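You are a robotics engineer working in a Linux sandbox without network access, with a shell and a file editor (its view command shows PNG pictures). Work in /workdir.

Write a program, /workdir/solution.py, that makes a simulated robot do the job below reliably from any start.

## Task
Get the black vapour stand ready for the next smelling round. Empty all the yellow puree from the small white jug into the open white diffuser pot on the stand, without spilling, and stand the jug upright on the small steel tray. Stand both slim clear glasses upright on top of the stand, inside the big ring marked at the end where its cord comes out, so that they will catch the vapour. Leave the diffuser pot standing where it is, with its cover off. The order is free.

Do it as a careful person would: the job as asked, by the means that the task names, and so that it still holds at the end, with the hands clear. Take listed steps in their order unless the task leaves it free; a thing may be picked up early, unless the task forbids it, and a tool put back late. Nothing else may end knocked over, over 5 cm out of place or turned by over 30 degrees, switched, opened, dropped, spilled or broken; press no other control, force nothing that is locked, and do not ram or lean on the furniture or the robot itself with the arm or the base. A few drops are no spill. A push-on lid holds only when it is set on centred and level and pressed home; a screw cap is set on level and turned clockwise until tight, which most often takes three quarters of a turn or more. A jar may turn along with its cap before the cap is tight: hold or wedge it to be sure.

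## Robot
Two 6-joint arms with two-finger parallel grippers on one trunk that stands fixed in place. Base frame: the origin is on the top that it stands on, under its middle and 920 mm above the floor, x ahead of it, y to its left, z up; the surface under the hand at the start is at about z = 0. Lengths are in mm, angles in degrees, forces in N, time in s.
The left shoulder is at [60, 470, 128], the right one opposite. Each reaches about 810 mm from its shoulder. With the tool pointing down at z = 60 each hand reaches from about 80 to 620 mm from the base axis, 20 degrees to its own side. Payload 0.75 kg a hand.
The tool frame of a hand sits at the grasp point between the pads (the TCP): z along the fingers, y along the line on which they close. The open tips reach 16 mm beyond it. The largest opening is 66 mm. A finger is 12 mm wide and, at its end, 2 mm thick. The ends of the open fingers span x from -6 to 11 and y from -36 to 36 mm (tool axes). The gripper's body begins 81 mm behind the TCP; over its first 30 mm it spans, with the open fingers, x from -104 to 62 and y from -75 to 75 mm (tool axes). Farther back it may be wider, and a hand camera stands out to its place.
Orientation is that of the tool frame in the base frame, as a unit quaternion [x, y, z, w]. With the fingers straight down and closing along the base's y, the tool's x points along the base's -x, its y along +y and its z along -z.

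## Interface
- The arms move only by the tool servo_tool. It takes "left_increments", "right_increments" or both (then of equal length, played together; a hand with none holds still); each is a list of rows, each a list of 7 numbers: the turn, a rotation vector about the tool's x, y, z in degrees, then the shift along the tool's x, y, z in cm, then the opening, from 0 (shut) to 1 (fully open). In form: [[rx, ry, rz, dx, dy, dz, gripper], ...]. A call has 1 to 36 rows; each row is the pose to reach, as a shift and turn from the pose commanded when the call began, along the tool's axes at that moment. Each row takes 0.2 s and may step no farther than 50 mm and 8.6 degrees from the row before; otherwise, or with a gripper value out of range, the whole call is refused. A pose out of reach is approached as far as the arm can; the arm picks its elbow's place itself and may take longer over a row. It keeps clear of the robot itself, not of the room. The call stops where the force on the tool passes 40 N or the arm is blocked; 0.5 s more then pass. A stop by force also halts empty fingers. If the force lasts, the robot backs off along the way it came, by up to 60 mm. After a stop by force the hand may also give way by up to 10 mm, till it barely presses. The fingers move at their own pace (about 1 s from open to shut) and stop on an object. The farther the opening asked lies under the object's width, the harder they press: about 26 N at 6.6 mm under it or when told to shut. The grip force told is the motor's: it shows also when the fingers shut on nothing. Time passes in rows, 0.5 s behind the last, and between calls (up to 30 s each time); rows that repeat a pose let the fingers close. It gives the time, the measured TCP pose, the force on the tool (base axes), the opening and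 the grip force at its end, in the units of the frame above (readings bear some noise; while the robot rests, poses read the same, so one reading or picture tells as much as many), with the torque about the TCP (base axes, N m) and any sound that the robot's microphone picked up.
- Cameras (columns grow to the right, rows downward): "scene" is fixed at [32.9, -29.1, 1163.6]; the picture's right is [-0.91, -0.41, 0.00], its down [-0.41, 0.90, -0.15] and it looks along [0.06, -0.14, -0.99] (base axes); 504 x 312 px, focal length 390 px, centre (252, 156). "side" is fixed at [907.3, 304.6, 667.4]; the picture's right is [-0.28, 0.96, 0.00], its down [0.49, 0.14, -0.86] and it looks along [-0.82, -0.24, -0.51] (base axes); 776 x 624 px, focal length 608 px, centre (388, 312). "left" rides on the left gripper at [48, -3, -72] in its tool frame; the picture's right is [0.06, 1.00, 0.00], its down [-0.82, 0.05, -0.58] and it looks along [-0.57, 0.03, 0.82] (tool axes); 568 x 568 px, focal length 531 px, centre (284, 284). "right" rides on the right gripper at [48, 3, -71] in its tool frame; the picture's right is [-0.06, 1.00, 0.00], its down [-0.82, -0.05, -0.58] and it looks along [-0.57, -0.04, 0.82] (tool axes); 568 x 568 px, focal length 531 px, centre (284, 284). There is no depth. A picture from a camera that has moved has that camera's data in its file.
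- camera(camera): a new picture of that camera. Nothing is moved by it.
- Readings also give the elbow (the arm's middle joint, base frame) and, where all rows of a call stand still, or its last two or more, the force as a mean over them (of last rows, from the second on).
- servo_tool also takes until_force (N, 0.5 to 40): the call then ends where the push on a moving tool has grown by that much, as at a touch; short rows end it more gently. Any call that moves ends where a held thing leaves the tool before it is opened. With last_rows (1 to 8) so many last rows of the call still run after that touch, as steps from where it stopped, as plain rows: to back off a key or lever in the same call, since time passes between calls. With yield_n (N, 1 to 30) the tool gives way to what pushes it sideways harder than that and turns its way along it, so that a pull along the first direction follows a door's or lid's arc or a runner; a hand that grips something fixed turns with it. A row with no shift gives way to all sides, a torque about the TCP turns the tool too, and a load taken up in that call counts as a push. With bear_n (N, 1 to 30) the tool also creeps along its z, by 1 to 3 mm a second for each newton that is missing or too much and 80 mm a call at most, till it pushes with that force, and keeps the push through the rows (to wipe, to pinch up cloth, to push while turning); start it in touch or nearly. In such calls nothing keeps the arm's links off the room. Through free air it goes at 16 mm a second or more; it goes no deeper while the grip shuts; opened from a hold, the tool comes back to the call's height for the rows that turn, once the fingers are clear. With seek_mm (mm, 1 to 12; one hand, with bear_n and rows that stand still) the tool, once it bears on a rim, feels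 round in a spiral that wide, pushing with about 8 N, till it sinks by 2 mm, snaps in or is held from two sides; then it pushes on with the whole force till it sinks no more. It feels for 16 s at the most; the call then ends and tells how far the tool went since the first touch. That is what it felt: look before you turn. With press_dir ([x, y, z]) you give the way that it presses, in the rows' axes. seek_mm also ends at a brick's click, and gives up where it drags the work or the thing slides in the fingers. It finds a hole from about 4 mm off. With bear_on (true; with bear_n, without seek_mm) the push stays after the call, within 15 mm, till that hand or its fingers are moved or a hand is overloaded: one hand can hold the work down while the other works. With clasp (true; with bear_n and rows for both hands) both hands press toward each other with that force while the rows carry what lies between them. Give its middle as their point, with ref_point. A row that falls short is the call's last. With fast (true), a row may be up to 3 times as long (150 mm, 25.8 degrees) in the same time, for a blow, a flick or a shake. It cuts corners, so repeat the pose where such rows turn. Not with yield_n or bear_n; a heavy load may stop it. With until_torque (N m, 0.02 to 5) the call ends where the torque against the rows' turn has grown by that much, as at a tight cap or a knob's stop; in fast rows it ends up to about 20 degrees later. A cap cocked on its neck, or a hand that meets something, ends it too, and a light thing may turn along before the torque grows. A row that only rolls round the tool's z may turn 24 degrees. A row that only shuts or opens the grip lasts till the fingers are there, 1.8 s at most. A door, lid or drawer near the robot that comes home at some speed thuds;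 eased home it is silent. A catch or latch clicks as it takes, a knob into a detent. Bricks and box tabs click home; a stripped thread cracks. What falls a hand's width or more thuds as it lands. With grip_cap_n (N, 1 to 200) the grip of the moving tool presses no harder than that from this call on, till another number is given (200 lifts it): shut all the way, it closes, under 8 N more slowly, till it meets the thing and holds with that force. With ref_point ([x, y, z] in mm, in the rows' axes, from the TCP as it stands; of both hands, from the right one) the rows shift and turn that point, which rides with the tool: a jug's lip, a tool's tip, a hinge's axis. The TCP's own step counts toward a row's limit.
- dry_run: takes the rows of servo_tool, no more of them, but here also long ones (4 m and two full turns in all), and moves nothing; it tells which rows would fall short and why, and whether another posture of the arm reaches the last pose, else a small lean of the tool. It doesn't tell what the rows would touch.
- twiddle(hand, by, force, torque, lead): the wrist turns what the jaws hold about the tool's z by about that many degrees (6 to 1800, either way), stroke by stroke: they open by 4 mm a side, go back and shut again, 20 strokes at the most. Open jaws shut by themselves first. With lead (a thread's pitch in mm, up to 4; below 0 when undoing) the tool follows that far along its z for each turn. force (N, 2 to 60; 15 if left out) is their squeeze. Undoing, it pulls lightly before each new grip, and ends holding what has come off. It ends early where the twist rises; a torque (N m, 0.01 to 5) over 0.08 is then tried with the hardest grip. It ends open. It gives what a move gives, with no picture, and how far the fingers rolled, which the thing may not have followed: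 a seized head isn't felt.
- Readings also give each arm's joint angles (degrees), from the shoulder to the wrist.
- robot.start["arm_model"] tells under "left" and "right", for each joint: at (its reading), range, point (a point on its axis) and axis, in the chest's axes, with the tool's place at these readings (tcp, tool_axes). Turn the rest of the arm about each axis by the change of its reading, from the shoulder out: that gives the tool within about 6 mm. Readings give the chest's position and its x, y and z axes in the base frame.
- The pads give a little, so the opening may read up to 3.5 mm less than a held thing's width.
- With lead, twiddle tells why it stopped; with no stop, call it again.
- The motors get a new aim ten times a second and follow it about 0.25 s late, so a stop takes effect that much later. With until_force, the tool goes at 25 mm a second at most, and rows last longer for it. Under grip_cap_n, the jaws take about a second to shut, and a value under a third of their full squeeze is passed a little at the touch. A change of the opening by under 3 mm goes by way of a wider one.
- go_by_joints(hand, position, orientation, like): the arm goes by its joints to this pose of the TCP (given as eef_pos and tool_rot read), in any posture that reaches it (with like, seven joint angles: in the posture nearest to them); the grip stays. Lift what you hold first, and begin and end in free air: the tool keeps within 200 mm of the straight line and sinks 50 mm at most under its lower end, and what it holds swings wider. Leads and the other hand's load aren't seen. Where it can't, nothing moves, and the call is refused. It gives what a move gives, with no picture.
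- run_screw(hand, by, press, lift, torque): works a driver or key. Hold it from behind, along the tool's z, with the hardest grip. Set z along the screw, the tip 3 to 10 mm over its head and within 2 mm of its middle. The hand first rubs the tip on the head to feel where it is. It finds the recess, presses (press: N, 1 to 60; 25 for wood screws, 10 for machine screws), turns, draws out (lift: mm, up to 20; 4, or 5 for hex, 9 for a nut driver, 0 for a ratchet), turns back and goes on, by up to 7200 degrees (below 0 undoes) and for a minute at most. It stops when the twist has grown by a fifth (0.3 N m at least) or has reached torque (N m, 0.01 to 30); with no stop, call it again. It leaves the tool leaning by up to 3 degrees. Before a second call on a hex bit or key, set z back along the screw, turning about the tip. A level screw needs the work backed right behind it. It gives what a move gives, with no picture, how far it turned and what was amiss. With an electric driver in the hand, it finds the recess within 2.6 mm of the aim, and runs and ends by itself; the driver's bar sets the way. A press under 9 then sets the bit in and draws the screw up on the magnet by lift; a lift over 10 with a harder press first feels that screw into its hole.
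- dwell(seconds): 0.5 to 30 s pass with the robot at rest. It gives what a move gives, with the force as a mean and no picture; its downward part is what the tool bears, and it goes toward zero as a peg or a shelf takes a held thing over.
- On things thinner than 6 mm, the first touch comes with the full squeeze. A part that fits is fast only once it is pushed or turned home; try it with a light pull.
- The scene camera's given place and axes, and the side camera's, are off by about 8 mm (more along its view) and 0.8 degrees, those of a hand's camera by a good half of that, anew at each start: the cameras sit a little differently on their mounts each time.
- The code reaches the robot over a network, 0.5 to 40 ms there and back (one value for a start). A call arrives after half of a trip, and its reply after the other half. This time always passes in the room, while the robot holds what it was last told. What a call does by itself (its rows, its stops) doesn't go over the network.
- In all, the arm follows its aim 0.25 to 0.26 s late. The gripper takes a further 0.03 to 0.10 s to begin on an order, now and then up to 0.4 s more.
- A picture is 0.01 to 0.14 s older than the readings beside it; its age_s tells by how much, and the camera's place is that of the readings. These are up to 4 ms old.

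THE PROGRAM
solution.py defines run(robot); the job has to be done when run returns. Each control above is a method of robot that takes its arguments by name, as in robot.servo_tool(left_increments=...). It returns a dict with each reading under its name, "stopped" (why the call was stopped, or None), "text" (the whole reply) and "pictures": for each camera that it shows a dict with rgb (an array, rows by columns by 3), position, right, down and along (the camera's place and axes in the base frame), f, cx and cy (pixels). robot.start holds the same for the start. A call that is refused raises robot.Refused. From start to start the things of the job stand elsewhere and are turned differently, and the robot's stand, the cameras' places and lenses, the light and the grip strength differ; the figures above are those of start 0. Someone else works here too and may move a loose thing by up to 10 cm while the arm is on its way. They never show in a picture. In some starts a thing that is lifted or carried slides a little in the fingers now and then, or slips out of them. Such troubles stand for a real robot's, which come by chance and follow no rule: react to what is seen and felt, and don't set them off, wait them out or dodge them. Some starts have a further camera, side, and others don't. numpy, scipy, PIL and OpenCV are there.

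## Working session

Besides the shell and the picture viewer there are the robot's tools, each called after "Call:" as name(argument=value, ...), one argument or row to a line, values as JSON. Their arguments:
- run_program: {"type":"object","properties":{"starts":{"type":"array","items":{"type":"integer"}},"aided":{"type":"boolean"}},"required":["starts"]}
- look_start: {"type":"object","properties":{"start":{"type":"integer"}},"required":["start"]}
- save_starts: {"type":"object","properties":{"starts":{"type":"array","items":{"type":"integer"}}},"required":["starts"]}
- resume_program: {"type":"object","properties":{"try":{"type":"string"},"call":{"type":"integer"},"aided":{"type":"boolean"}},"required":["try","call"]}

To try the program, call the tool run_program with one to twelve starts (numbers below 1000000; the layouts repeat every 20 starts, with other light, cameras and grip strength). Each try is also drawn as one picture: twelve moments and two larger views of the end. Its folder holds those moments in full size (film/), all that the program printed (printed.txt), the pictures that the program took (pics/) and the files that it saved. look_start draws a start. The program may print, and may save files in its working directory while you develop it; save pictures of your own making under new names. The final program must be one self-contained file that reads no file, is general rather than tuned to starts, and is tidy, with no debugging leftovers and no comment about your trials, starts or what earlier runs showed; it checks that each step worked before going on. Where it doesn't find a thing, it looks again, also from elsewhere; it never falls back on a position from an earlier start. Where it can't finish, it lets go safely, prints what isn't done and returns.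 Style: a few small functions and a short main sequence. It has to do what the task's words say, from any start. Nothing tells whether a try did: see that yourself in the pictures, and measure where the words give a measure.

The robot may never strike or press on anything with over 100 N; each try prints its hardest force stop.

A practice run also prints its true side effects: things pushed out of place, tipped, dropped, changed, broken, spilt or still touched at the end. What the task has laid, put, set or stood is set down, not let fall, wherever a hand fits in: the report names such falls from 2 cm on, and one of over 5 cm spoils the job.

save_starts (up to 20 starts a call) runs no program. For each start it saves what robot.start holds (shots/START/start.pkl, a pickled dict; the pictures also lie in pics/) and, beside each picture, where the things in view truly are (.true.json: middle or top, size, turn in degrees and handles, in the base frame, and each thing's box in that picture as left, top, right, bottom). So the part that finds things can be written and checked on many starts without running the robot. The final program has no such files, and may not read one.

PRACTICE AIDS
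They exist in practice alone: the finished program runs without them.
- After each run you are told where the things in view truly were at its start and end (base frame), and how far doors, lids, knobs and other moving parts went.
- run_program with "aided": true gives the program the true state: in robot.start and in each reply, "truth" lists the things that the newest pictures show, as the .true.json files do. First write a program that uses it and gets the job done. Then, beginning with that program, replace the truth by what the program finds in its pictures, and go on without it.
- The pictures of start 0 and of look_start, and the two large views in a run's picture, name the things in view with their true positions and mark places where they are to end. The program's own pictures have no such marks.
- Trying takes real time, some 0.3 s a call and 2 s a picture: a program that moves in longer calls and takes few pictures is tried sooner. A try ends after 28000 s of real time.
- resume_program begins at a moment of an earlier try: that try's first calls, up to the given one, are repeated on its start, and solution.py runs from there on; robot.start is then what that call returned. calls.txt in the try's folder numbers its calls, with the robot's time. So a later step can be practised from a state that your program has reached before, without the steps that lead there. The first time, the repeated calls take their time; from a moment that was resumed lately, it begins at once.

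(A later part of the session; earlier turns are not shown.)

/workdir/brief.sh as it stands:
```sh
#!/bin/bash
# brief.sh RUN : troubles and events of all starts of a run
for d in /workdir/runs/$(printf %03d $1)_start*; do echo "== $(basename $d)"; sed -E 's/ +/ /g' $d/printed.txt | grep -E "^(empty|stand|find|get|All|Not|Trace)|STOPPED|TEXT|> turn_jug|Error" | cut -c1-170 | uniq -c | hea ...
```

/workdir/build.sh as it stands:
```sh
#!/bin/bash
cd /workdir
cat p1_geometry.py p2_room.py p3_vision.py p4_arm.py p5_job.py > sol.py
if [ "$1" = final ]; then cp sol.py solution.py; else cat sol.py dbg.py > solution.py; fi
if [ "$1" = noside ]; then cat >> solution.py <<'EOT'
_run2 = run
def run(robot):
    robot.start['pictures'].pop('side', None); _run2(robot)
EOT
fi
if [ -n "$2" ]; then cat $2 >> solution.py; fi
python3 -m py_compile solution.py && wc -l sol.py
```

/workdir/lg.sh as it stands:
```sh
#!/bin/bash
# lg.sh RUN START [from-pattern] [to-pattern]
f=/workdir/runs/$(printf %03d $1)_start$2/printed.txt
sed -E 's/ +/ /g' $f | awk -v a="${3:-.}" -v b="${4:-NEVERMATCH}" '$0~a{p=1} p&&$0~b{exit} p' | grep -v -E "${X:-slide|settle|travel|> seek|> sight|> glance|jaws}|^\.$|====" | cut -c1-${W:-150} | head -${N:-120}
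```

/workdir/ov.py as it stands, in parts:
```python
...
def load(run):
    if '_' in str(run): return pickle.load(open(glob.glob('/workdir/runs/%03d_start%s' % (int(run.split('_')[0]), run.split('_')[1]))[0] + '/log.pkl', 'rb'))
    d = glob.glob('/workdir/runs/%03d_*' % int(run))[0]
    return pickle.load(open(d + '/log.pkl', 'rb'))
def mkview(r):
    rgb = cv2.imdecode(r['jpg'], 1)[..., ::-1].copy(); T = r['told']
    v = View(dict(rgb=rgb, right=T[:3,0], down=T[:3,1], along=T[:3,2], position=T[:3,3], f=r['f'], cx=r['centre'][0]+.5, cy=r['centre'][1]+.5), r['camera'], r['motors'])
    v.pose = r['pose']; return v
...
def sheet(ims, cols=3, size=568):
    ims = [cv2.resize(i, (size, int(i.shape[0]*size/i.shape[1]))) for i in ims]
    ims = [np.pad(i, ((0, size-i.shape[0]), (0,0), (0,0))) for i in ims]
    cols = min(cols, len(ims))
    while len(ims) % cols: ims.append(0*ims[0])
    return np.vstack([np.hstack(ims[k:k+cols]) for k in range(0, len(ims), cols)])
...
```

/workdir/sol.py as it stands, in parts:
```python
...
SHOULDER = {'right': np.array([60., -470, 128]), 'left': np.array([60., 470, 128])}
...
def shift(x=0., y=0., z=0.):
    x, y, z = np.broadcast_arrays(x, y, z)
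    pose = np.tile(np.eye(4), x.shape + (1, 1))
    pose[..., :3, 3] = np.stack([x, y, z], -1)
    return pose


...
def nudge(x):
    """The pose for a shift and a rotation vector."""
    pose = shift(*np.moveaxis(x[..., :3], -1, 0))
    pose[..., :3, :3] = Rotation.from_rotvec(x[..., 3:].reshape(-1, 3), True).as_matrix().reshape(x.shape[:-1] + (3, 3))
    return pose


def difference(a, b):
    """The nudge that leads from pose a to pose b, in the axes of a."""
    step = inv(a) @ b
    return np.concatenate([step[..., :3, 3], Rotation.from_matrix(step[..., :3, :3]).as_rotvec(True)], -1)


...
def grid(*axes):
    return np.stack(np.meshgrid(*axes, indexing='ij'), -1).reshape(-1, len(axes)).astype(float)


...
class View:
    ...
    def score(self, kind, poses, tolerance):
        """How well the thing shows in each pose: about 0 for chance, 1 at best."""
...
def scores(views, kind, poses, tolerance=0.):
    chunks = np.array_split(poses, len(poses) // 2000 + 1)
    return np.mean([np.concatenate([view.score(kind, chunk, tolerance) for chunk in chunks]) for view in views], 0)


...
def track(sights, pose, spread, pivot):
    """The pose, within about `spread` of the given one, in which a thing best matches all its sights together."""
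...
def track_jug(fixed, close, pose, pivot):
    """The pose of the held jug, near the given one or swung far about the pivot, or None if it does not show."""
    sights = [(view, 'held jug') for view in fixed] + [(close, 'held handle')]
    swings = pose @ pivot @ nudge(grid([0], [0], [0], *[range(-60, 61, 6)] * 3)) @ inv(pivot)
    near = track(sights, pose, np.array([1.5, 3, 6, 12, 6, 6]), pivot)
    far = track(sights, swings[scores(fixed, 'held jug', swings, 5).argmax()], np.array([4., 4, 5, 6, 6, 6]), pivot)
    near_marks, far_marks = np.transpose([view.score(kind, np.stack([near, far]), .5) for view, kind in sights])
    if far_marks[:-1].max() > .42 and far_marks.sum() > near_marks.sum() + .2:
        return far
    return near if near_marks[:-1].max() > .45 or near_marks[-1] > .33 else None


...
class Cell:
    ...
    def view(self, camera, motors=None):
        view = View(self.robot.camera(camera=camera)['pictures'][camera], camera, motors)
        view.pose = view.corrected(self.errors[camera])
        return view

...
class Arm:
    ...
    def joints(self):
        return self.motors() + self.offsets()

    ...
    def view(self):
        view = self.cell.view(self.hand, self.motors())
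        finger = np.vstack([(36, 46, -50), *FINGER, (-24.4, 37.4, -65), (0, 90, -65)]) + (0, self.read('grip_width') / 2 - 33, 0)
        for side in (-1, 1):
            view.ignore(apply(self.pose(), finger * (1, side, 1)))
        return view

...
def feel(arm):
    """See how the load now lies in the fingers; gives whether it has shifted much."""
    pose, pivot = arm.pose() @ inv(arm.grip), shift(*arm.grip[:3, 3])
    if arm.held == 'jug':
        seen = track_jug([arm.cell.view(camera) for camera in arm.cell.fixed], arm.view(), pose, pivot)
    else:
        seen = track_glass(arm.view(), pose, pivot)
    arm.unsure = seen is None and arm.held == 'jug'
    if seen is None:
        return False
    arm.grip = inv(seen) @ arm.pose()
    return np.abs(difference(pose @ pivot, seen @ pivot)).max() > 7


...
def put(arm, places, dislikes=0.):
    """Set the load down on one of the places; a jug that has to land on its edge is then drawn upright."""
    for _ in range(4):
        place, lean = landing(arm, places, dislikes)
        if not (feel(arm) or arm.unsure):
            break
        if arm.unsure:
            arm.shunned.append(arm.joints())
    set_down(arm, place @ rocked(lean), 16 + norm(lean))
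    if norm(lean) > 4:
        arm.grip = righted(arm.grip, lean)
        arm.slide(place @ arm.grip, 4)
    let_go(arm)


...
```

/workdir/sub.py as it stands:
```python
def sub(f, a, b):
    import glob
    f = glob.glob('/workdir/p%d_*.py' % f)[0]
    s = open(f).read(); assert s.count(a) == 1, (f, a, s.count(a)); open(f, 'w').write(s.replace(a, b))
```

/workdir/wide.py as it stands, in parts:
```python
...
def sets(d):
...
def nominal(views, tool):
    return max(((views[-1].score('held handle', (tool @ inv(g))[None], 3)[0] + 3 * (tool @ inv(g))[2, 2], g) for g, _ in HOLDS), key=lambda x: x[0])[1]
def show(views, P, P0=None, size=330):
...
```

```bash
cd /workdir && ./brief.sh 41; for s in 1 5 7 14; do echo "=== $s"; sed -E 's/ +/ /g' runs/041_start$s/printed.txt | grep -E "TRUTH milk|feel|> put|> pour|> set_down|> lift|is_full|> take_jug|! " | awk '/> serve_glass/{exit} {print}' | cut -c1-130 | head -40; done
```

```text
== 041_start1
      1 empty the jug and stand it on the tray: the jug does not lie in the fingers as it should
      1 All done.
== 041_start14
      1 empty the jug and stand it on the tray: the jug does not lie in the fingers as it should
      1  191 379 #139 TEXT right hand out of reach, approached as far as the arm can: row 1 (row 1: the arm can't take that pose from this posture; short by 0.0 mm and 4.0 degree
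      1 All done.
== 041_start5
      1 empty the jug and stand it on the tray: the jug does not lie in the fingers as it should
      1 All done.
== 041_start7
      1  137 269 #97 > turn_jug 
      1 empty the jug and stand it on the tray: the jug does not lie in the fingers as it should
      1  212 444 #151 TEXT left hand out of reach, approached as far as the arm can: row 1 (row 1: the arm can't take that pose from this posture; short by 0.0 mm and 5.0 degrees
      1 empty the jug and stand it on the tray: the jug does not lie in the fingers as it should
      1 All done.
=== 1
 0 2 #1 TRUTH milk jug (-6.0, -165.0, 50.0) -90.0 0
 181 327 #138 is_full True
 181 327 #138 > take_jug 
 199 354 #153 > lift right
 205 380 #158 TRUTH milk jug (-1.0, -178.0, 192.0) -100.0 29
 205 388 #160 feel grip [-67.4 0.5 58.7] thing (6.9 -184.4 138.6 y80 t27.7)
 205 388 #160 > pour right
 205 388 #160 ! pour the jug does not lie in the fingers as it should
 205 388 #160 > put right arr457 arr457
 210 400 #162 TRUTH milk jug (-19.0, -144.0, 210.0) -94.0 30
 210 403 #164 TRUTH milk jug (-19.0, -143.0, 210.0) -94.0 30
 210 405 #164 feel grip [-65.5 -1.1 56.5] thing (-9.0 -152.0 158.9 y84 t29.7)
 210 405 #164 > set_down right (-10.7 -144.0 12.6 y87 t26.7) 42.74
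 233 442 #180 TRUTH milk jug (-9.0, -160.0, 50.0) -87.0 0
 237 451 #184 is_full True
 237 451 #184 > take_jug 
 251 476 #197 > lift right
 255 485 #200 TRUTH milk jug (-8.0, -165.0, 209.0) -88.0 2
 255 487 #201 TRUTH milk jug (-8.0, -165.0, 210.0) -88.0 2
 255 490 #202 feel grip [-67.9 1.7 65.3] thing (-17.3 -148.9 157.9 y93 t4.0)
 255 490 #202 > pour right
 259 499 #205 TRUTH milk jug (165.0, -71.0, 232.0) -150.0 7
 259 503 #207 TRUTH milk jug (165.0, -71.0, 233.0) -150.0 7
 259 504 #207 feel grip [-68.2 -0. 63.7] thing (173.6 -69.6 180.1 y27 t8.1)
 259 509 #208 TRUTH milk jug (166.0, -70.0, 234.0) -151.0 6
 267 523 #214 TRUTH milk jug (177.0, -62.0, 217.0) -147.0 42
 267 527 #216 TRUTH milk jug (177.0, -62.0, 216.0) -146.0 42
 267 529 #216 feel grip [-66.8 0.3 62. ] thing (153.3 -74.3 171.6 y30 t44.9)
 270 535 #218 TRUTH milk jug (184.0, -58.0, 212.0) -146.0 57
 270 537 #219 TRUTH milk jug (185.0, -58.0, 212.0) -146.0 57
 270 540 #220 feel grip [-67.9 0.3 64.8] thing (145.6 -72.0 172.9 y32 t60.7)
 294 625 #231 TRUTH milk jug (173.0, -63.0, 269.0) -147.0 5
 294 627 #232 TRUTH milk jug (173.0, -63.0, 268.0) -147.0 6
 294 628 #232 > put right arr36
 304 651 #241 TRUTH milk jug (207.0, -317.0, 216.0) 92.0 7
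 304 653 #242 TRUTH milk jug (207.0, -317.0, 215.0) 92.0 7
 304 658 #243 feel grip [-68.7 0.7 64.4] thing (200.8 -334.3 166.9 y-88 t6.1)
 304 658 #243 > set_down right (206.4 -332.8 4.0 y-90 t0.0) 16.00
 324 699 #256 TRUTH milk jug (208.0, -318.0, 54.0) 91.0 0
 329 713 #261 is_full False
=== 5
 0 1 #1 TRUTH milk jug (95.0, -235.0, 50.0) 134.0 0
 133 249 #93 is_full True
 133 249 #93 > take_jug 
 148 272 #105 > lift right
 155 298 #110 TRUTH milk jug (90.0, -224.0, 190.0) 137.0 25
 155 304 #112 feel grip [-70.6 -2.2 64.6] thing (80.1 -233.2 134.7 y-43 t24.0)
 155 304 #112 > pour right
 155 304 #112 ! pour the jug does not lie in the fingers as it should
 155 304 #112 > put right arr457 arr457
 159 316 #114 TRUTH milk jug (101.0, -238.0, 214.0) 134.0 10
 159 322 #116 feel grip [-69. -4.5 59.1] thing (102.7 -245.1 160.1 y-48 t11.4)
 159 322 #116 > set_down right (103.9 -247.3 2.5 y-46 t7.6) 23.63
 183 363 #133 TRUTH milk jug (102.0, -239.0, 50.0) 135.0 0
 188 375 #138 is_full True
 188 375 #138 > take_jug 
 206 405 #152 > lift right
 210 415 #155 TRUTH milk jug (98.0, -238.0, 203.0) 136.0 4
 210 416 #156 TRUTH milk jug (98.0, -238.0, 204.0) 136.0 4
 210 420 #157 feel grip [-68.5 6.1 64.9] thing (106.8 -252.8 152.0 y-45 t3.7)
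 210 420 #157 > pour right
 220 440 #165 TRUTH milk jug (193.0, 158.0, 238.0) 167.0 15
 220 442 #166 TRUTH milk jug (193.0, 159.0, 238.0) 167.0 15
 220 446 #167 feel grip [-71.4 6.2 65.7] thing (206.7 138.9 188.7 y-14 t14.9)
 220 450 #168 TRUTH milk jug (194.0, 159.0, 238.0) 167.0 15
 232 469 #179 TRUTH milk jug (208.0, 160.0, 240.0) 174.0 44
 232 474 #181 feel grip [-68.5 3.4 62.5] thing (181.0 156.4 193.4 y-10 t46.1)
 238 486 #187 TRUTH milk jug (216.0, 159.0, 221.0) 176.0 57
 238 490 #189 TRUTH milk jug (216.0, 159.0, 221.0) 177.0 58
 238 491 #189 feel grip [-69.1 2.9 63. ] thing (180.1 164.5 178.9 y-7 t58.4)
 261 584 #200 TRUTH milk jug (193.0, 168.0, 238.0) 175.0 21
 261 586 #201 TRUTH milk jug (194.0, 168.0, 238.0) 175.0 21
 261 587 #201 > put right arr36
 266 599 #205 TRUTH milk jug (247.0, -208.0, 208.0) 131.0 9
 266 602 #207 TRUTH milk jug (247.0, -209.0, 208.0) 131.0 9
 266 604 #207 feel grip [-68.8 3.9 62.4] thing (252.1 -223.8 157.1 y-51 t6.9)
 266 604 #207 > set_down right (260.2 -221.1 4.0 y-50 t0.0) 16.00
 287 649 #221 TRUTH milk jug (253.0, -212.0, 54.0) 131.0 0
 294 664 #227 is_full False
 313 707 #243 > lift left
 317 716 #245 > put left arr1152 arr1152
=== 7
 0 1 #1 TRUTH milk jug (43.0, 239.0, 50.0) -99.0 0
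 137 268 #97 is_full True
 137 268 #97 > take_jug 
 164 314 #115 TRUTH milk jug (46.0, 239.0, 50.0) -85.0 0
 180 340 #129 > lift left
 188 376 #134 TRUTH milk jug (29.0, 224.0, 182.0) -83.0 31
 188 384 #136 feel grip [-72. 3.3 54.3] thing (38.5 215.6 132.0 y112 t32.1)
 188 384 #136 > pour left
 188 384 #136 ! pour the jug does not lie in the fingers as it should
 188 384 #136 > put left arr253 arr253
 193 396 #138 TRUTH milk jug (29.0, 263.0, 208.0) -78.0 31
 193 399 #139 TRUTH milk jug (29.0, 263.0, 208.0) -77.0 31
 193 403 #140 feel grip [-72.3 2.5 55.1] thing (38.6 257.0 157.2 y117 t31.6)
 193 403 #140 > set_down left (36.7 257.6 17.6 y118 t33.4) 49.41
 219 456 #156 TRUTH milk jug (48.0, 240.0, 50.0) -75.0 0
 222 466 #160 is_full True
 222 466 #160 > take_jug 
 235 497 #172 > lift left
 239 510 #175 TRUTH milk jug (49.0, 238.0, 200.0) -75.0 1
 239 512 #176 TRUTH milk jug (49.0, 238.0, 201.0) -75.0 1
 239 516 #177 feel grip [-67.8 1.3 60.9] thing (43.8 246.5 147.8 y103 t6.0)
 239 516 #177 > pour left
 252 550 #187 TRUTH milk jug (-45.0, 153.0, 245.0) 11.0 4
 252 554 #189 TRUTH milk jug (-45.0, 153.0, 246.0) 11.0 4
 252 556 #189 feel grip [-68.8 3.6 62.7] thing (-66.6 149.5 195.8 y-171 t1.7)
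 259 576 #196 TRUTH milk jug (-56.0, 145.0, 217.0) 13.0 42
 259 581 #198 feel grip [-68.1 3.8 61. ] thing (-33.0 149.7 171.4 y-169 t47.0)
 262 588 #200 TRUTH milk jug (-66.0, 144.0, 215.0) 12.0 54
 262 593 #202 feel grip [-68.1 3.8 61. ] thing (-34.1 149.9 175.8 y-171 t59.6)
 267 610 #203 ! pour the jug does not lie in the fingers as it should
 267 610 #203 > put left arr253 arr253
 273 628 #208 TRUTH milk jug (92.0, 210.0, 212.0) -28.0 6
 273 633 #210 feel grip [-69.4 2.2 60.5] thing (76.2 216.3 159.8 y150 t1.2)
 273 633 #210 > set_down left (80.2 214.7 0.0 y150 t0.0) 16.00
 294 679 #224 TRUTH milk jug (91.0, 211.0, 50.0) -28.0 0
 303 700 #231 is_full True
 303 700 #231 > take_jug 
 318 732 #244 > lift left
 321 742 #247 TRUTH milk jug (93.0, 209.0, 201.0) -28.0 1
 321 746 #249 TRUTH milk jug (93.0, 209.0, 202.0) -28.0 1
=== 14
 0 1 #1 TRUTH milk jug (23.0, -179.0, 50.0) -102.0 0
 145 271 #102 is_full True
 145 271 #102 > take_jug 
 162 300 #117 > lift right
 168 323 #122 TRUTH milk jug (20.0, -189.0, 192.0) -112.0 27
 168 329 #124 feel grip [-67.9 -2. 57.9] thing (28.1 -198.5 140.0 y71 t29.6)
 168 329 #124 > pour right
 168 329 #124 ! pour the jug does not lie in the fingers as it should
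 168 329 #124 > put right arr445 arr445
 172 338 #126 TRUTH milk jug (19.0, -153.0, 210.0) -108.0 27
 172 342 #128 TRUTH milk jug (19.0, -153.0, 210.0) -107.0 27
 172 345 #128 feel grip [-68. -2.5 56.8] thing (31.1 -162.9 159.1 y72 t29.6)
 172 345 #128 > set_down right (27.7 -155.8 14.0 y76 t27.1) 43.12
 197 389 #144 TRUTH milk jug (23.0, -173.0, 50.0) -101.0 0
 201 398 #148 is_full True
 201 398 #148 > take_jug 
 215 421 #159 > lift right
 219 429 #162 TRUTH milk jug (22.0, -177.0, 200.0) -101.0 4
 219 432 #164 TRUTH milk jug (22.0, -177.0, 201.0) -101.0 4
 219 434 #164 feel grip [-69.5 -0.5 63.4] thing (31.1 -165.4 148.1 y78 t8.1)
 219 434 #164 > pour right
 222 441 #166 TRUTH milk jug (185.0, -66.0, 244.0) -148.0 2
 222 443 #167 TRUTH milk jug (186.0, -66.0, 244.0) -149.0 2
 222 446 #168 feel grip [-68.3 0.7 67.6] thing (205.3 -53.5 193.5 y32 t2.4)
 222 450 #169 TRUTH milk jug (188.0, -66.0, 244.0) -149.0 2
 230 462 #176 TRUTH milk jug (201.0, -57.0, 224.0) -151.0 44
 230 467 #178 feel grip [-68.3 -1.4 66.9] thing (182.6 -64.8 174.9 y27 t44.1)
 233 472 #180 TRUTH milk jug (211.0, -52.0, 221.0) -147.0 59
 233 477 #182 feel grip [-67.6 -1.7 65.2] thing (184.3 -67.8 180.8 y28 t59.1)
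 254 556 #192 TRUTH milk jug (197.0, -60.0, 267.0) -147.0 5
 254 559 #193 > put right arr36
 261 577 #198 TRUTH milk jug (237.0, -220.0, 214.0) 123.0 4
 261 579 #199 TRUTH milk jug (237.0, -221.0, 214.0) 123.0 4
 261 581 #200 TRUTH milk jug (237.0, -221.0, 213.0) 123.0 4
 261 583 #200 feel grip [-68.3 1.4 66. ] thing (248.8 -234.5 163.1 y-58 t3.4)
 261 583 #200 > set_down right (251.8 -230.3 4.0 y-60 t0.0) 16.00
 282 627 #213 TRUTH milk jug (240.0, -221.0, 54.0) 120.0 0
 288 642 #218 is_full False
 309 687 #236 > lift left
 314 697 #238 > put left arr666 arr666
```

```bash
cd /workdir && cat t37.py | head -50; cat wide.py; sed -E 's/ +/ /g' runs/041_start7/printed.txt | grep -E "TRUTH milk|feel|> put|> pour|> set_down|> lift|is_full|> take_jug|! |TEXT" | sed -n 38,70p | cut -c1-260
```

```text
from wide import *
np.set_printoptions(precision=2)
V = sys.argv[1]
def ang(A, B): return -1 if B is None else norm(difference(A, B)[3:])
def lip(A, B): return -1 if B is None else norm(apply(A, LIP[None]) - apply(B, LIP[None]))
rng = np.random.default_rng(1); out = []
for d in sorted(glob.glob('runs/02[6-9]_*')):
    try: S = list(sets(d))
    except FileNotFoundError: continue
    grip = grip0 = nominal(*S[0]); swung = d.endswith('212')
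    for k, (views, tool) in enumerate(S[:5]):
        if V == '1': views = [views[0], views[-1]]
        pivot = shift(*grip[:3, 3]); pose = tool @ inv(grip)
        if swung: true, wrong, a, l = tool @ inv(np.load('g212b.npy')), pose, 0, 0
        else:
            seen = track_jug(views[:-1], views[-1], pose, pivot); true = tool @ inv(grip0); a, l = ang(true, seen), lip(pose, seen)
            if seen is not None: grip = inv(seen) @ tool
            r = rng.normal(size=3); r *= rng.uniform(30, 55) / norm(r); wrong = true @ pivot @ nudge(np.r_[rng.normal(0, 2, 3), r]) @ inv(pivot)
        seen = track_jug(views[:-1], views[-1], wrong, pivot)
        out.append((int(d[-3:]), k, a, l, ang(true, seen), ang(wrong, seen)))
        for v in views: v.maps.clear()
out = np.array(out); np.save('v/t37_%s.npy' % V, out)
print('cams', V)
for k in range(5):
    o = out[out[:, 1] == k]; e = o[:, 4]
    print(' set', k, 'normal: unseen', (o[:, 2] < 0).sum(), 'worst angles', np.sort(o[:, 2])[-3:].round(), 'lip steps', np.sort(o[:, 3])[-3:].round(), '| wrong start: ok', ((e >= 0) & (e < 17)).sum(), 'unseen', (e < 0).sum(), 'bad', e[e >= 17].round(), 'moved', o[e >= 17, 5].round())
print(out[out[:, 0] == 212][:, 4])
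import sys, glob, pickle, time
from ov import *
from rebuild import pic, campose
np.set_printoptions(precision=0, suppress=True, linewidth=200)
def sets(d):
    R = pickle.load(open(d + '/rebuilt.pkl', 'rb'))
    for s in R['sets']:
        hand = s['hand']; m = s['motors'][0]; views = []
        for cam, f in s['files']:
            v = View(pic(f), cam, m if cam in SHOULDER else None); v.pose = v.corrected(R['errors'][cam]); v.file = f; views.append(v)
        tool = forward(hand, m + R['errors'][hand][:6])
        views[-1].ignore_fingers(tool, 10.)
        yield views, tool
def nominal(views, tool):
    return max(((views[-1].score('held handle', (tool @ inv(g))[None], 3)[0] + 3 * (tool @ inv(g))[2, 2], g) for g, _ in HOLDS), key=lambda x: x[0])[1]
def show(views, P, P0=None, size=330):
    ims = []
    for v in views:
        if v.camera in SHOULDER:
            im = bright(v.rgb); draw(im, v, 'held handle', P, (255, 0, 255)); ims.append(im)
        else:
            k = 6 if v.camera == 'scene' else 3
            c = v.pixels(apply(P, np.array([(-16.5, 0, 60)])))[0]; im = cv2.resize(bright(v.rgb), None, fx=k, fy=k, interpolation=cv2.INTER_CUBIC); draw(im, v, 'held jug', P, s=k)
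            ims.append(cv2.getRectSubPix(im, (480, 480), (float(c[0] * k), float(c[1] * k))))
    return ims
if __name__ == '__main__':
  for d in sorted(glob.glob('runs/02[6-9]_*')):
    try: S = list(sets(d))
    except FileNotFoundError: continue
    grip = nominal(*S[0]); print(d, 'side', np.sign(grip[1, 2]), 'pitch %.0f' % np.degrees(np.arcsin(-grip[2, 2])))
    for views, tool in S:
        pose, pivot = tool @ inv(grip), shift(*grip[:3, 3])
        W = [(v, 'held jug') for v in views[:-1]] + [(views[-1], 'held handle')]
        seen = track(W, pose, np.array([1.5, 3, 6, 12, 6, 6]), pivot)
        sc = [v.score(k, seen[None], .5)[0] for v, k in W]
        print('   ', ' '.join('%.2f' % s for s in sc), difference(pose @ pivot, seen @ pivot))
        if max(sc) >= .33: grip = inv(seen) @ tool
 303 700 #231 > take_jug 
 318 732 #244 > lift left
 321 742 #247 TRUTH milk jug (93.0, 209.0, 201.0) -28.0 1
 321 746 #249 TRUTH milk jug (93.0, 209.0, 202.0) -28.0 1
 321 748 #249 feel grip [-69.6 3.4 62.5] thing (76.1 213.6 150.3 y152 t2.7)
 321 748 #249 > pour left
 334 779 #258 TRUTH milk jug (-41.0, 131.0, 251.0) 0.0 3
 334 786 #260 feel grip [-70.2 4.1 64.1] thing (-62.1 131.5 201.1 y179 t2.0)
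 334 793 #261 TRUTH milk jug (-42.0, 131.0, 250.0) 0.0 3
 342 806 #267 TRUTH milk jug (-54.0, 129.0, 218.0) 1.0 43
 342 810 #269 feel grip [-67.9 2.2 61.1] thing (-30.1 130.0 173.2 y177 t47.7)
 346 816 #271 TRUTH milk jug (-65.0, 129.0, 213.0) 5.0 56
 346 821 #273 feel grip [-68. 1.4 62.3] thing (-31.9 129.1 174.5 y178 t59.5)
 368 868 #283 TRUTH milk jug (-48.0, 125.0, 263.0) 3.0 3
 368 870 #284 TRUTH milk jug (-48.0, 125.0, 264.0) 3.0 3
 368 871 #284 > put left arr36
 374 880 #288 TRUTH milk jug (-162.0, 354.0, 214.0) -96.0 3
 374 886 #290 feel grip [-71.2 0.7 63.7] thing (-166.4 370.4 162.5 y83 t1.3)
 374 886 #290 > set_down left (-162.4 365.2 4.0 y80 t0.0) 16.00
 395 922 #304 TRUTH milk jug (-159.0, 352.0, 54.0) -98.0 0
 404 941 #311 is_full False
 424 985 #326 > lift left
 428 990 #328 > put left arr1062 arr1062
 436 1014 #335 feel grip [-0.2 0.5 73.1] thing (-243.1 100.6 157.2 y-129 t1.2)
 436 1014 #335 > set_down left (-242.1 100.1 75.0 y-130 t0.0) 16.00
 468 1072 #363 > lift left
 472 1082 #365 > put left arr648 arr648
 479 1100 #372 feel grip [ 1. 0.2 73.5] thing (-188.8 51.0 158.0 y-71 t1.7)
 479 1100 #372 > set_down left (-190.2 48.0 75.0 y-70 t0.0) 16.00
 500 1143 #392 is_full False
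```

```bash
cd /workdir && cat ov.py | head -60; ls runs/041_start7
```

```text
"""overlay: python3 ov.py RUN n n n ... -> v/ov.png"""
import sys, pickle, glob, cv2, numpy as np
exec(open('/workdir/sol.py').read())
def load(run):
    if '_' in str(run): return pickle.load(open(glob.glob('/workdir/runs/%03d_start%s' % (int(run.split('_')[0]), run.split('_')[1]))[0] + '/log.pkl', 'rb'))
    d = glob.glob('/workdir/runs/%03d_*' % int(run))[0]
    return pickle.load(open(d + '/log.pkl', 'rb'))
def mkview(r):
    rgb = cv2.imdecode(r['jpg'], 1)[..., ::-1].copy(); T = r['told']
    v = View(dict(rgb=rgb, right=T[:3,0], down=T[:3,1], along=T[:3,2], position=T[:3,3], f=r['f'], cx=r['centre'][0]+.5, cy=r['centre'][1]+.5), r['camera'], r['motors'])
    v.pose = r['pose']; return v
def _ig(view,tool,w):
    finger = np.vstack([(36, 46, -50), *FINGER, (-24.4, 37.4, -65), (0, 90, -65)]) + (0, w / 2 - 33, 0)
    for side in (-1, 1): view.ignore(apply(tool, finger * (1, side, 1)))
View.ignore_fingers=_ig
def draw(im, v, kind, pose, col=(0,0,255), s=1):
    for sort, w, _, pts in LOOKS[kind]:
        rel = inv(v.pose) @ pose
        if (apply(rel, pts[0][:, :3])[:,2] < 20).any(): continue
        for u in v.trace(rel, pts)[0]:
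            if np.abs(u).max() < 5000: cv2.circle(im, (int((u[0]+.5)*s*16), int((u[1]+.5)*s*16)), 20, col, -1, cv2.LINE_AA, 4)
def bright(rgb, g=.65):
    return np.ascontiguousarray((255*(rgb[..., ::-1]/255.)**g).astype(np.uint8))
def sheet(ims, cols=3, size=568):
    ims = [cv2.resize(i, (size, int(i.shape[0]*size/i.shape[1]))) for i in ims]
    ims = [np.pad(i, ((0, size-i.shape[0]), (0,0), (0,0))) for i in ims]
    cols = min(cols, len(ims))
    while len(ims) % cols: ims.append(0*ims[0])
    return np.vstack([np.hstack(ims[k:k+cols]) for k in range(0, len(ims), cols)])
if __name__ == '__main__':
    L = load(sys.argv[1]); ims = []
    for n in map(int, sys.argv[2:]):
        r = L['views'][n]; v = mkview(r); im = bright(v.rgb)
        held = [h[0] for h in r['held']]
        for name, pose in r['things'].items():
            if kind_of(name) in LOOKS and name not in held:
                draw(im, v, kind_of(name) if pose[2,2]>.5 or 'glass' not in name else 'lying glass', pose)
                if name == 'jug': draw(im, v, 'handle', pose, (0,255,0))
        for name, grip, tool in r['held']:
            draw(im, v, kind_of(name), tool @ inv(grip), (255,0,255))
            if name == 'jug': draw(im, v, 'handle', tool @ inv(grip), (0,255,0))
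        cv2.putText(im, '%s %d' % (r['camera'], n), (5, 20), 0, .7, (0,255,255), 2); ims.append(im)
    cv2.imwrite('/workdir/v/ov.png', sheet(ims, 3 if len(ims) != 4 else 2, 568 if len(ims) <= 6 else 420))
calls.txt
film
film.png
log.pkl
pics
printed.txt
solution.py
```

```bash
cd /workdir && cat > t38.py <<'EOF'
import sys, glob
from ov import *
from wide import show
np.set_printoptions(precision=2, suppress=True, linewidth=200)
def feel_sets(L):
    V = L['views']
    for n, r in enumerate(V):
        if r['camera'] in SHOULDER and r['held'] and r['held'][0][0] == 'jug' and V[n - 1]['camera'] not in SHOULDER:
            k = n - 1
            if V[k]['camera'] == 'side': k -= 1
            views = [mkview(V[i]) for i in range(k, n + 1)]
            _, grip, tool = r['held'][0]; views[-1].ignore_fingers(tool, 9.5)
            yield n, views, grip, tool
def marks(fixed, close, pose, pivot):
    sights = [(view, 'held jug') for view in fixed] + [(close, 'held handle')]
    swings = pose @ pivot @ nudge(grid([0], [0], [0], *[range(-60, 61, 6)] * 3)) @ inv(pivot)
    near = track(sights, pose, np.array([1.5, 3, 6, 12, 6, 6]), pivot)
    far = track(sights, swings[scores(fixed, 'held jug', swings, 5).argmax()], np.array([4., 4, 5, 6, 6, 6]), pivot)
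    return near, far, np.transpose([view.score(kind, np.stack([near, far, pose]), .5) for view, kind in sights])
if __name__ == '__main__':
    ims = []
    for run in sys.argv[1].split(','):
        L = load(run)
        for n, views, grip, tool in feel_sets(L):
            pose, pivot = tool @ inv(grip), shift(*grip[:3, 3])
            near, far, m = marks(views[:-1], views[-1], pose, pivot)
            print(run, n, 'tilt %.0f' % np.degrees(np.arccos(pose[2, 2])), 'near', m[0], 'far', m[1], 'prior', m[2], 'moves %.0f %.0f' % (norm(difference(pose, near)[3:]), norm(difference(pose, far)[3:])))
            if str(n) in sys.argv[2:]: ims += show(views, near)
    if ims: cv2.imwrite('v/ov.png', sheet(ims, len(views), 420))
EOF
python3 t38.py 41_7,41_1,41_5,41_14
```

```text
41_7 33 tilt 2 near [0.26 0.   0.29] far [0.52 0.36 0.14] prior [-0.13 -0.07  0.1 ] moves 23 37
41_7 36 tilt 33 near [0.49 0.32 0.16] far [0.49 0.33 0.16] prior [0.47 0.31 0.16] moves 1 1
41_7 46 tilt 3 near [0.51 0.28 0.41] far [0.54 0.29 0.41] prior [ 0.29 -0.1   0.18] moves 8 8
41_7 49 tilt 1 near [0.61 0.59 0.39] far [0.6  0.58 0.39] prior [0.18 0.02 0.41] moves 3 4
41_7 54 tilt 45 near [0.39 0.2  0.38] far [0.38 0.2  0.38] prior [0.43 0.1  0.35] moves 2 2
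41_7 57 tilt 60 near [0.24 0.28 0.35] far [0.26 0.27 0.32] prior [0.12 0.17 0.39] moves 7 7
41_7 60 tilt 1 near [0.56 0.5  0.39] far [0.54 0.5  0.39] prior [0.25 0.37 0.35] moves 2 2
41_7 70 tilt 2 near [0.54 0.6  0.34] far [0.52 0.57 0.37] prior [0.32 0.48 0.2 ] moves 5 5
41_7 73 tilt 1 near [0.64 0.68 0.34] far [0.65 0.67 0.34] prior [0.43 0.47 0.37] moves 2 2
41_7 78 tilt 45 near [0.4  0.45 0.4 ] far [0.42 0.44 0.36] prior [0.42 0.22 0.31] moves 3 3
41_7 81 tilt 60 near [0.18 0.17 0.35] far [0.16 0.12 0.2 ] prior [0.2  0.16 0.34] moves 1 63
41_7 86 tilt 1 near [0.61 0.41 0.32] far [0.62 0.49 0.3 ] prior [0.23 0.01 0.38] moves 6 6
41_1 30 tilt 1 near [0.65 0.68 0.28] far [0.66 0.68 0.31] prior [0.06 0.01 0.16] moves 27 29
41_1 33 tilt 28 near [0.62 0.58 0.27] far [0.63 0.59 0.29] prior [0.57 0.6  0.23] moves 3 3
41_1 43 tilt 2 near [0.61 0.64 0.41] far [0.58 0.67 0.4 ] prior [0.35 0.36 0.19] moves 3 3
41_1 46 tilt 3 near [0.58 0.69 0.43] far [0.61 0.67 0.43] prior [0.37 0.34 0.42] moves 6 5
41_1 51 tilt 45 near [0.38 0.58 0.44] far [0.35 0.59 0.44] prior [0.32 0.54 0.44] moves 1 1
41_1 54 tilt 60 near [0.17 0.57 0.5 ] far [0.35 0.21 0.25] prior [0.05 0.55 0.44] moves 3 38
41_1 59 tilt 1 near [0.57 0.59 0.44] far [0.57 0.6  0.44] prior [0.16 0.19 0.28] moves 6 6
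41_5 28 tilt 2 near [0.58 0.67 0.33] far [0.65 0.65 0.3 ] prior [ 0.07 -0.05  0.16] moves 26 27
41_5 31 tilt 9 near [0.68 0.75 0.34] far [0.68 0.76 0.35] prior [0.63 0.76 0.24] moves 3 4
41_5 41 tilt 2 near [0.67 0.76 0.4 ] far [0.66 0.76 0.4 ] prior [0.29 0.57 0.26] moves 4 4
41_5 44 tilt 11 near [0.54 0.43 0.42] far [0.51 0.61 0.33] prior [0.14 0.14 0.44] moves 7 5
41_5 49 tilt 45 near [0.26 0.49 0.43] far [0.28 0.46 0.42] prior [0.2  0.12 0.28] moves 2 3
41_5 52 tilt 60 near [0.09 0.32 0.43] far [0.14 0.16 0.41] prior [0.08 0.29 0.38] moves 5 7
41_5 57 tilt 1 near [0.66 0.74 0.44] far [0.65 0.73 0.44] prior [0.35 0.44 0.48] moves 5 5
41_14 29 tilt 3 near [0.53 0.46 0.35] far [0.57 0.5  0.38] prior [-0.1   0.07  0.19] moves 27 28
41_14 32 tilt 29 near [0.5  0.42 0.37] far [0.5  0.42 0.35] prior [0.48 0.37 0.34] moves 3 1
41_14 42 tilt 2 near [0.41 0.45 0.39] far [0.4  0.43 0.39] prior [0.24 0.13 0.34] moves 6 5
41_14 45 tilt 2 near [0.55 0.51 0.37] far [0.59 0.55 0.35] prior [0.39 0.34 0.43] moves 4 4
41_14 50 tilt 44 near [0.19 0.6  0.39] far [0.22 0.63 0.39] prior [0.18 0.4  0.39] moves 3 3
41_14 53 tilt 59 near [-0.04  0.59  0.43] far [-0.03  0.58  0.39] prior [-0.04  0.59  0.42] moves 1 3
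41_14 58 tilt 1 near [0.54 0.62 0.44] far [0.54 0.61 0.43] prior [0.48 0.39 0.37] moves 4 4
```

```bash
cd /workdir && cat > t39.py <<'EOF'
# close-view score at the pose last seen: when nothing moved, and when the belief is wrong by 20..55 degrees
import sys, glob
from t38 import *
from wide import sets, nominal
rng = np.random.default_rng(0); good, bad = [], []
def note(tag, views, true, prior, pivot):
    good.append((views[-1].score('held handle', prior[None], .5)[0], views[-1].score('held handle', prior[None], 1.)[0], tag))
    for _ in range(6):
        r = rng.normal(size=3); a = rng.uniform(15, 55); r *= a / norm(r)
        w = true @ pivot @ nudge(np.r_[rng.normal(0, 2, 3), r]) @ inv(pivot)
        bad.append((views[-1].score('held handle', w[None], .5)[0], views[-1].score('held handle', w[None], 1.)[0], a))
for d in sorted(glob.glob('runs/02[6-9]_*')):
    if d.endswith('212'): continue
    try: S = list(sets(d))
    except FileNotFoundError: continue
    grip = nominal(*S[0])
    for k, (views, tool) in enumerate(S[:5]):
        pivot = shift(*grip[:3, 3]); pose = tool @ inv(grip)
        seen = track_jug(views[:-1], views[-1], pose, pivot)
        if k: note(int(d[-3:]) + k / 10, views, pose if seen is None else seen, pose, pivot)
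        if seen is not None: grip = inv(seen) @ tool
        for v in views: v.maps.clear()
good, bad = np.array(good), np.array(bad)
for c in (0, 1):
    print('slack', c, 'good', np.percentile(good[:, c], (0, 5, 10, 25, 50, 90)))
    for lo, hi in ((15, 25), (25, 55)): print('   bad', lo, np.percentile(bad[(bad[:, 2] >= lo) & (bad[:, 2] < hi), c], (50, 90, 95, 99, 100)))
print(good[np.argsort(good[:, 0])[:12]])
EOF
time python3 t39.py
```

```text
slack 0 good [0.2  0.28 0.31 0.35 0.39 0.44]
   bad 15 [0.22 0.32 0.34 0.36 0.36]
   bad 25 [0.14 0.25 0.29 0.31 0.35]
slack 1 good [0.28 0.34 0.37 0.42 0.46 0.5 ]
   bad 15 [0.29 0.38 0.4  0.43 0.45]
   bad 25 [0.2  0.32 0.36 0.41 0.42]
[[  0.2    0.32 207.1 ]
 [  0.21   0.28 206.2 ]
 [  0.22   0.31 203.2 ]
 [  0.3    0.37 210.3 ]
 [  0.31   0.34 209.3 ]
 [  0.31   0.36 203.4 ]
 [  0.31   0.36 200.4 ]
 [  0.33   0.42 209.2 ]
 [  0.33   0.39 211.2 ]
 [  0.34   0.44 214.2 ]
 [  0.34   0.41 205.3 ]
 [  0.34   0.43 203.3 ]]
real	2m42.990s
user	2m47.458s
sys	0m6.526s
```

```bash
cd /workdir && python3 - <<'EOF'
from sub import sub
sub(3, """    near_marks, far_marks = np.transpose([view.score(kind, np.stack([near, far]), .5) for view, kind in sights])
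    if far_marks[:-1].max() > .42 and far_marks.sum() > near_marks.sum() + .2:
        return far
    return near if near_marks[:-1].max() > .45 or near_marks[-1] > .33 else None
""", """    old_marks, near_marks, far_marks = np.transpose([view.score(kind, np.stack([pose, near, far]), .5) for view, kind in sights])
    if far_marks[:-1].max() > .42 and far_marks.sum() > near_marks.sum() + .2:
        return far
    if near_marks[:-1].max() > .45 or near_marks[-1] > .33:
        return near
    return pose if old_marks[-1] > .32 else None
""")
sub(5, """    arm.unsure = seen is None and arm.held == 'jug'
    if seen is None:
        return False
""", """    arm.unsure = seen is None and arm.held == 'jug'
    if arm.unsure:
        arm.shunned.append(arm.joints())
    if seen is None:
        return False
""")
sub(5, """        if not (feel(arm) or arm.unsure):
            break
        if arm.unsure:
            arm.shunned.append(arm.joints())
""", """        if not (feel(arm) or arm.unsure):
            break
""")
sub(5, '"""See how the load now lies in the fingers; gives whether it has shifted much."""', '"""See how the load lies in the fingers and give whether it has shifted much; shun postures where the jug does not show."""')
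EOF
./build.sh debug; grep -n "TEXT" runs/041_start7/printed.txt runs/041_start14/printed.txt | cut -c1-330; X='^====' W=170 N=24 ./lg.sh 41 14 "> set_down"
```

```text
1340 sol.py
runs/041_start7/printed.txt:129:  212  444 #151    TEXT left hand out of reach, approached as far as the arm can: row 1 (row 1: the arm can't take that pose from this posture; short by 0.0 mm and 5.0 degrees)
runs/041_start14/printed.txt:103:  191  379 #139    TEXT right hand out of reach, approached as far as the arm can: row 1 (row 1: the arm can't take that pose from this posture; short by 0.0 mm and 4.0 degrees)
 172 345 #128 > set_down right (27.7 -155.8 14.0 y76 t27.1) 43.12
 177 352 #129 slide to [ 11.1 -190.1 141.9] err [0.2 0.2 1. ] F [2.1, 2.0, 3.0] w 8.1
 178 355 #130 slide to [ 11.1 -190.1 129.9] err [ 0.2 0.2 -0.5] F [2.1, 1.9, 3.7] w 8.1
 180 357 #131 slide to [ 11.1 -190.1 117.9] err [ 0.5 0.1 -0.6] F [2.0, 1.5, 2.7] w 8.1
 181 360 #132 slide to [ 11.1 -190.1 107.5] err [-0.2 -1.2 -1. ] F [-0.8, 1.1, 3.4] w 8.1
 182 362 #133 slide to [ 11.1 -190.1 103.5] err [ 0.1 -0.9 -0.9] F [2.7, 2.3, 3.4] w 8.1
 183 365 #134 slide to [ 11.1 -190.1 99.5] err [ 0. -0.6 -2.1] F [2.5, 1.6, 2.5] w 8.1
 184 367 #135 slide to [ 11.1 -190.1 95.5] err [ 0.4 -0.7 -1.9] F [2.0, 1.1, 2.8] w 8.1
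 185 368 #136 slide to [ 11.1 -190.1 91.5] err [-0. -0.4 -0.5] F [1.7, 0.5, 6.5] w 8.1
 186 370 #137 slide to [ 11.1 -190.1 87.5] err [-0.2 -0.4 1.3] F [0.0, -3.1, 12.5] w 8.0
 189 376 #138 slide to [ 16.4 -226.2 56.2] err [0.5 5.9 4.1] F [2.9, 8.7, 11.3] w 11.6
 189 376 #138 > let_go right
 191 379 #139 TEXT right hand out of reach, approached as far as the arm can: row 1 (row 1: the arm can't take that pose from this posture; short by 0.0 mm and 4.0 degree
 191 379 #139 jaws w 33.4 f 0.0
 193 383 #140 slide to [ 93.9 -229.5 80.1] err [-2.8 -3. -1.8] F [-7.1, -5.1, 0.7] w 33.4
 195 385 #141 slide to [ 93.9 -229.5 200. ] err [ -0.5 -11. -7.6] F [-1.0, -0.1, -8.2] w 33.4
 195 386 #142 slide to [ 93.9 -229.5 200. ] err [-0.2 -2.8 -0.5] F [-0.8, -1.0, -8.1] w 33.4
 195 386 #142 settle err [-0.3 -2.8 0. -0.3 0.4 0.9] bias [ 0.4 7.7 5.3 -1.7 -0.6 -0.1]
 197 388 #143 jaws w 65.7 f 0.1
 197 388 #143 > glance tray
 197 389 #144 TRUTH milk jug (23.0, -173.0, 50.0) -101.0 0
 197 391 #145 search [scene@33 side@34] tray arr665 -> [[0.34 (248.3 -230.4 0.0 y4 t0.0)] [0.20 (252.1 -206.0 0.0 y6 t0.0)] [0.17 (281.6 -225.3 0.0 y108 t0.0)]]
 197 391 #145 > find jug
 197 391 #145 > seek jug [jug] arr11216
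```

```bash
cd /workdir && ./build.sh final && md5sum solution.py && for i in 1 2 3 4 5; do cp p${i}_*.py old/p${i}_v14.py; done; cp solution.py old/solution_v14_final.py; awk 'length>140' solution.py | wc -l; python3 -m pyflakes solution.py 2>/dev/null
```

```text
1340 sol.py
9534bf6d4ad3306696640964da01f436  solution.py
0
```

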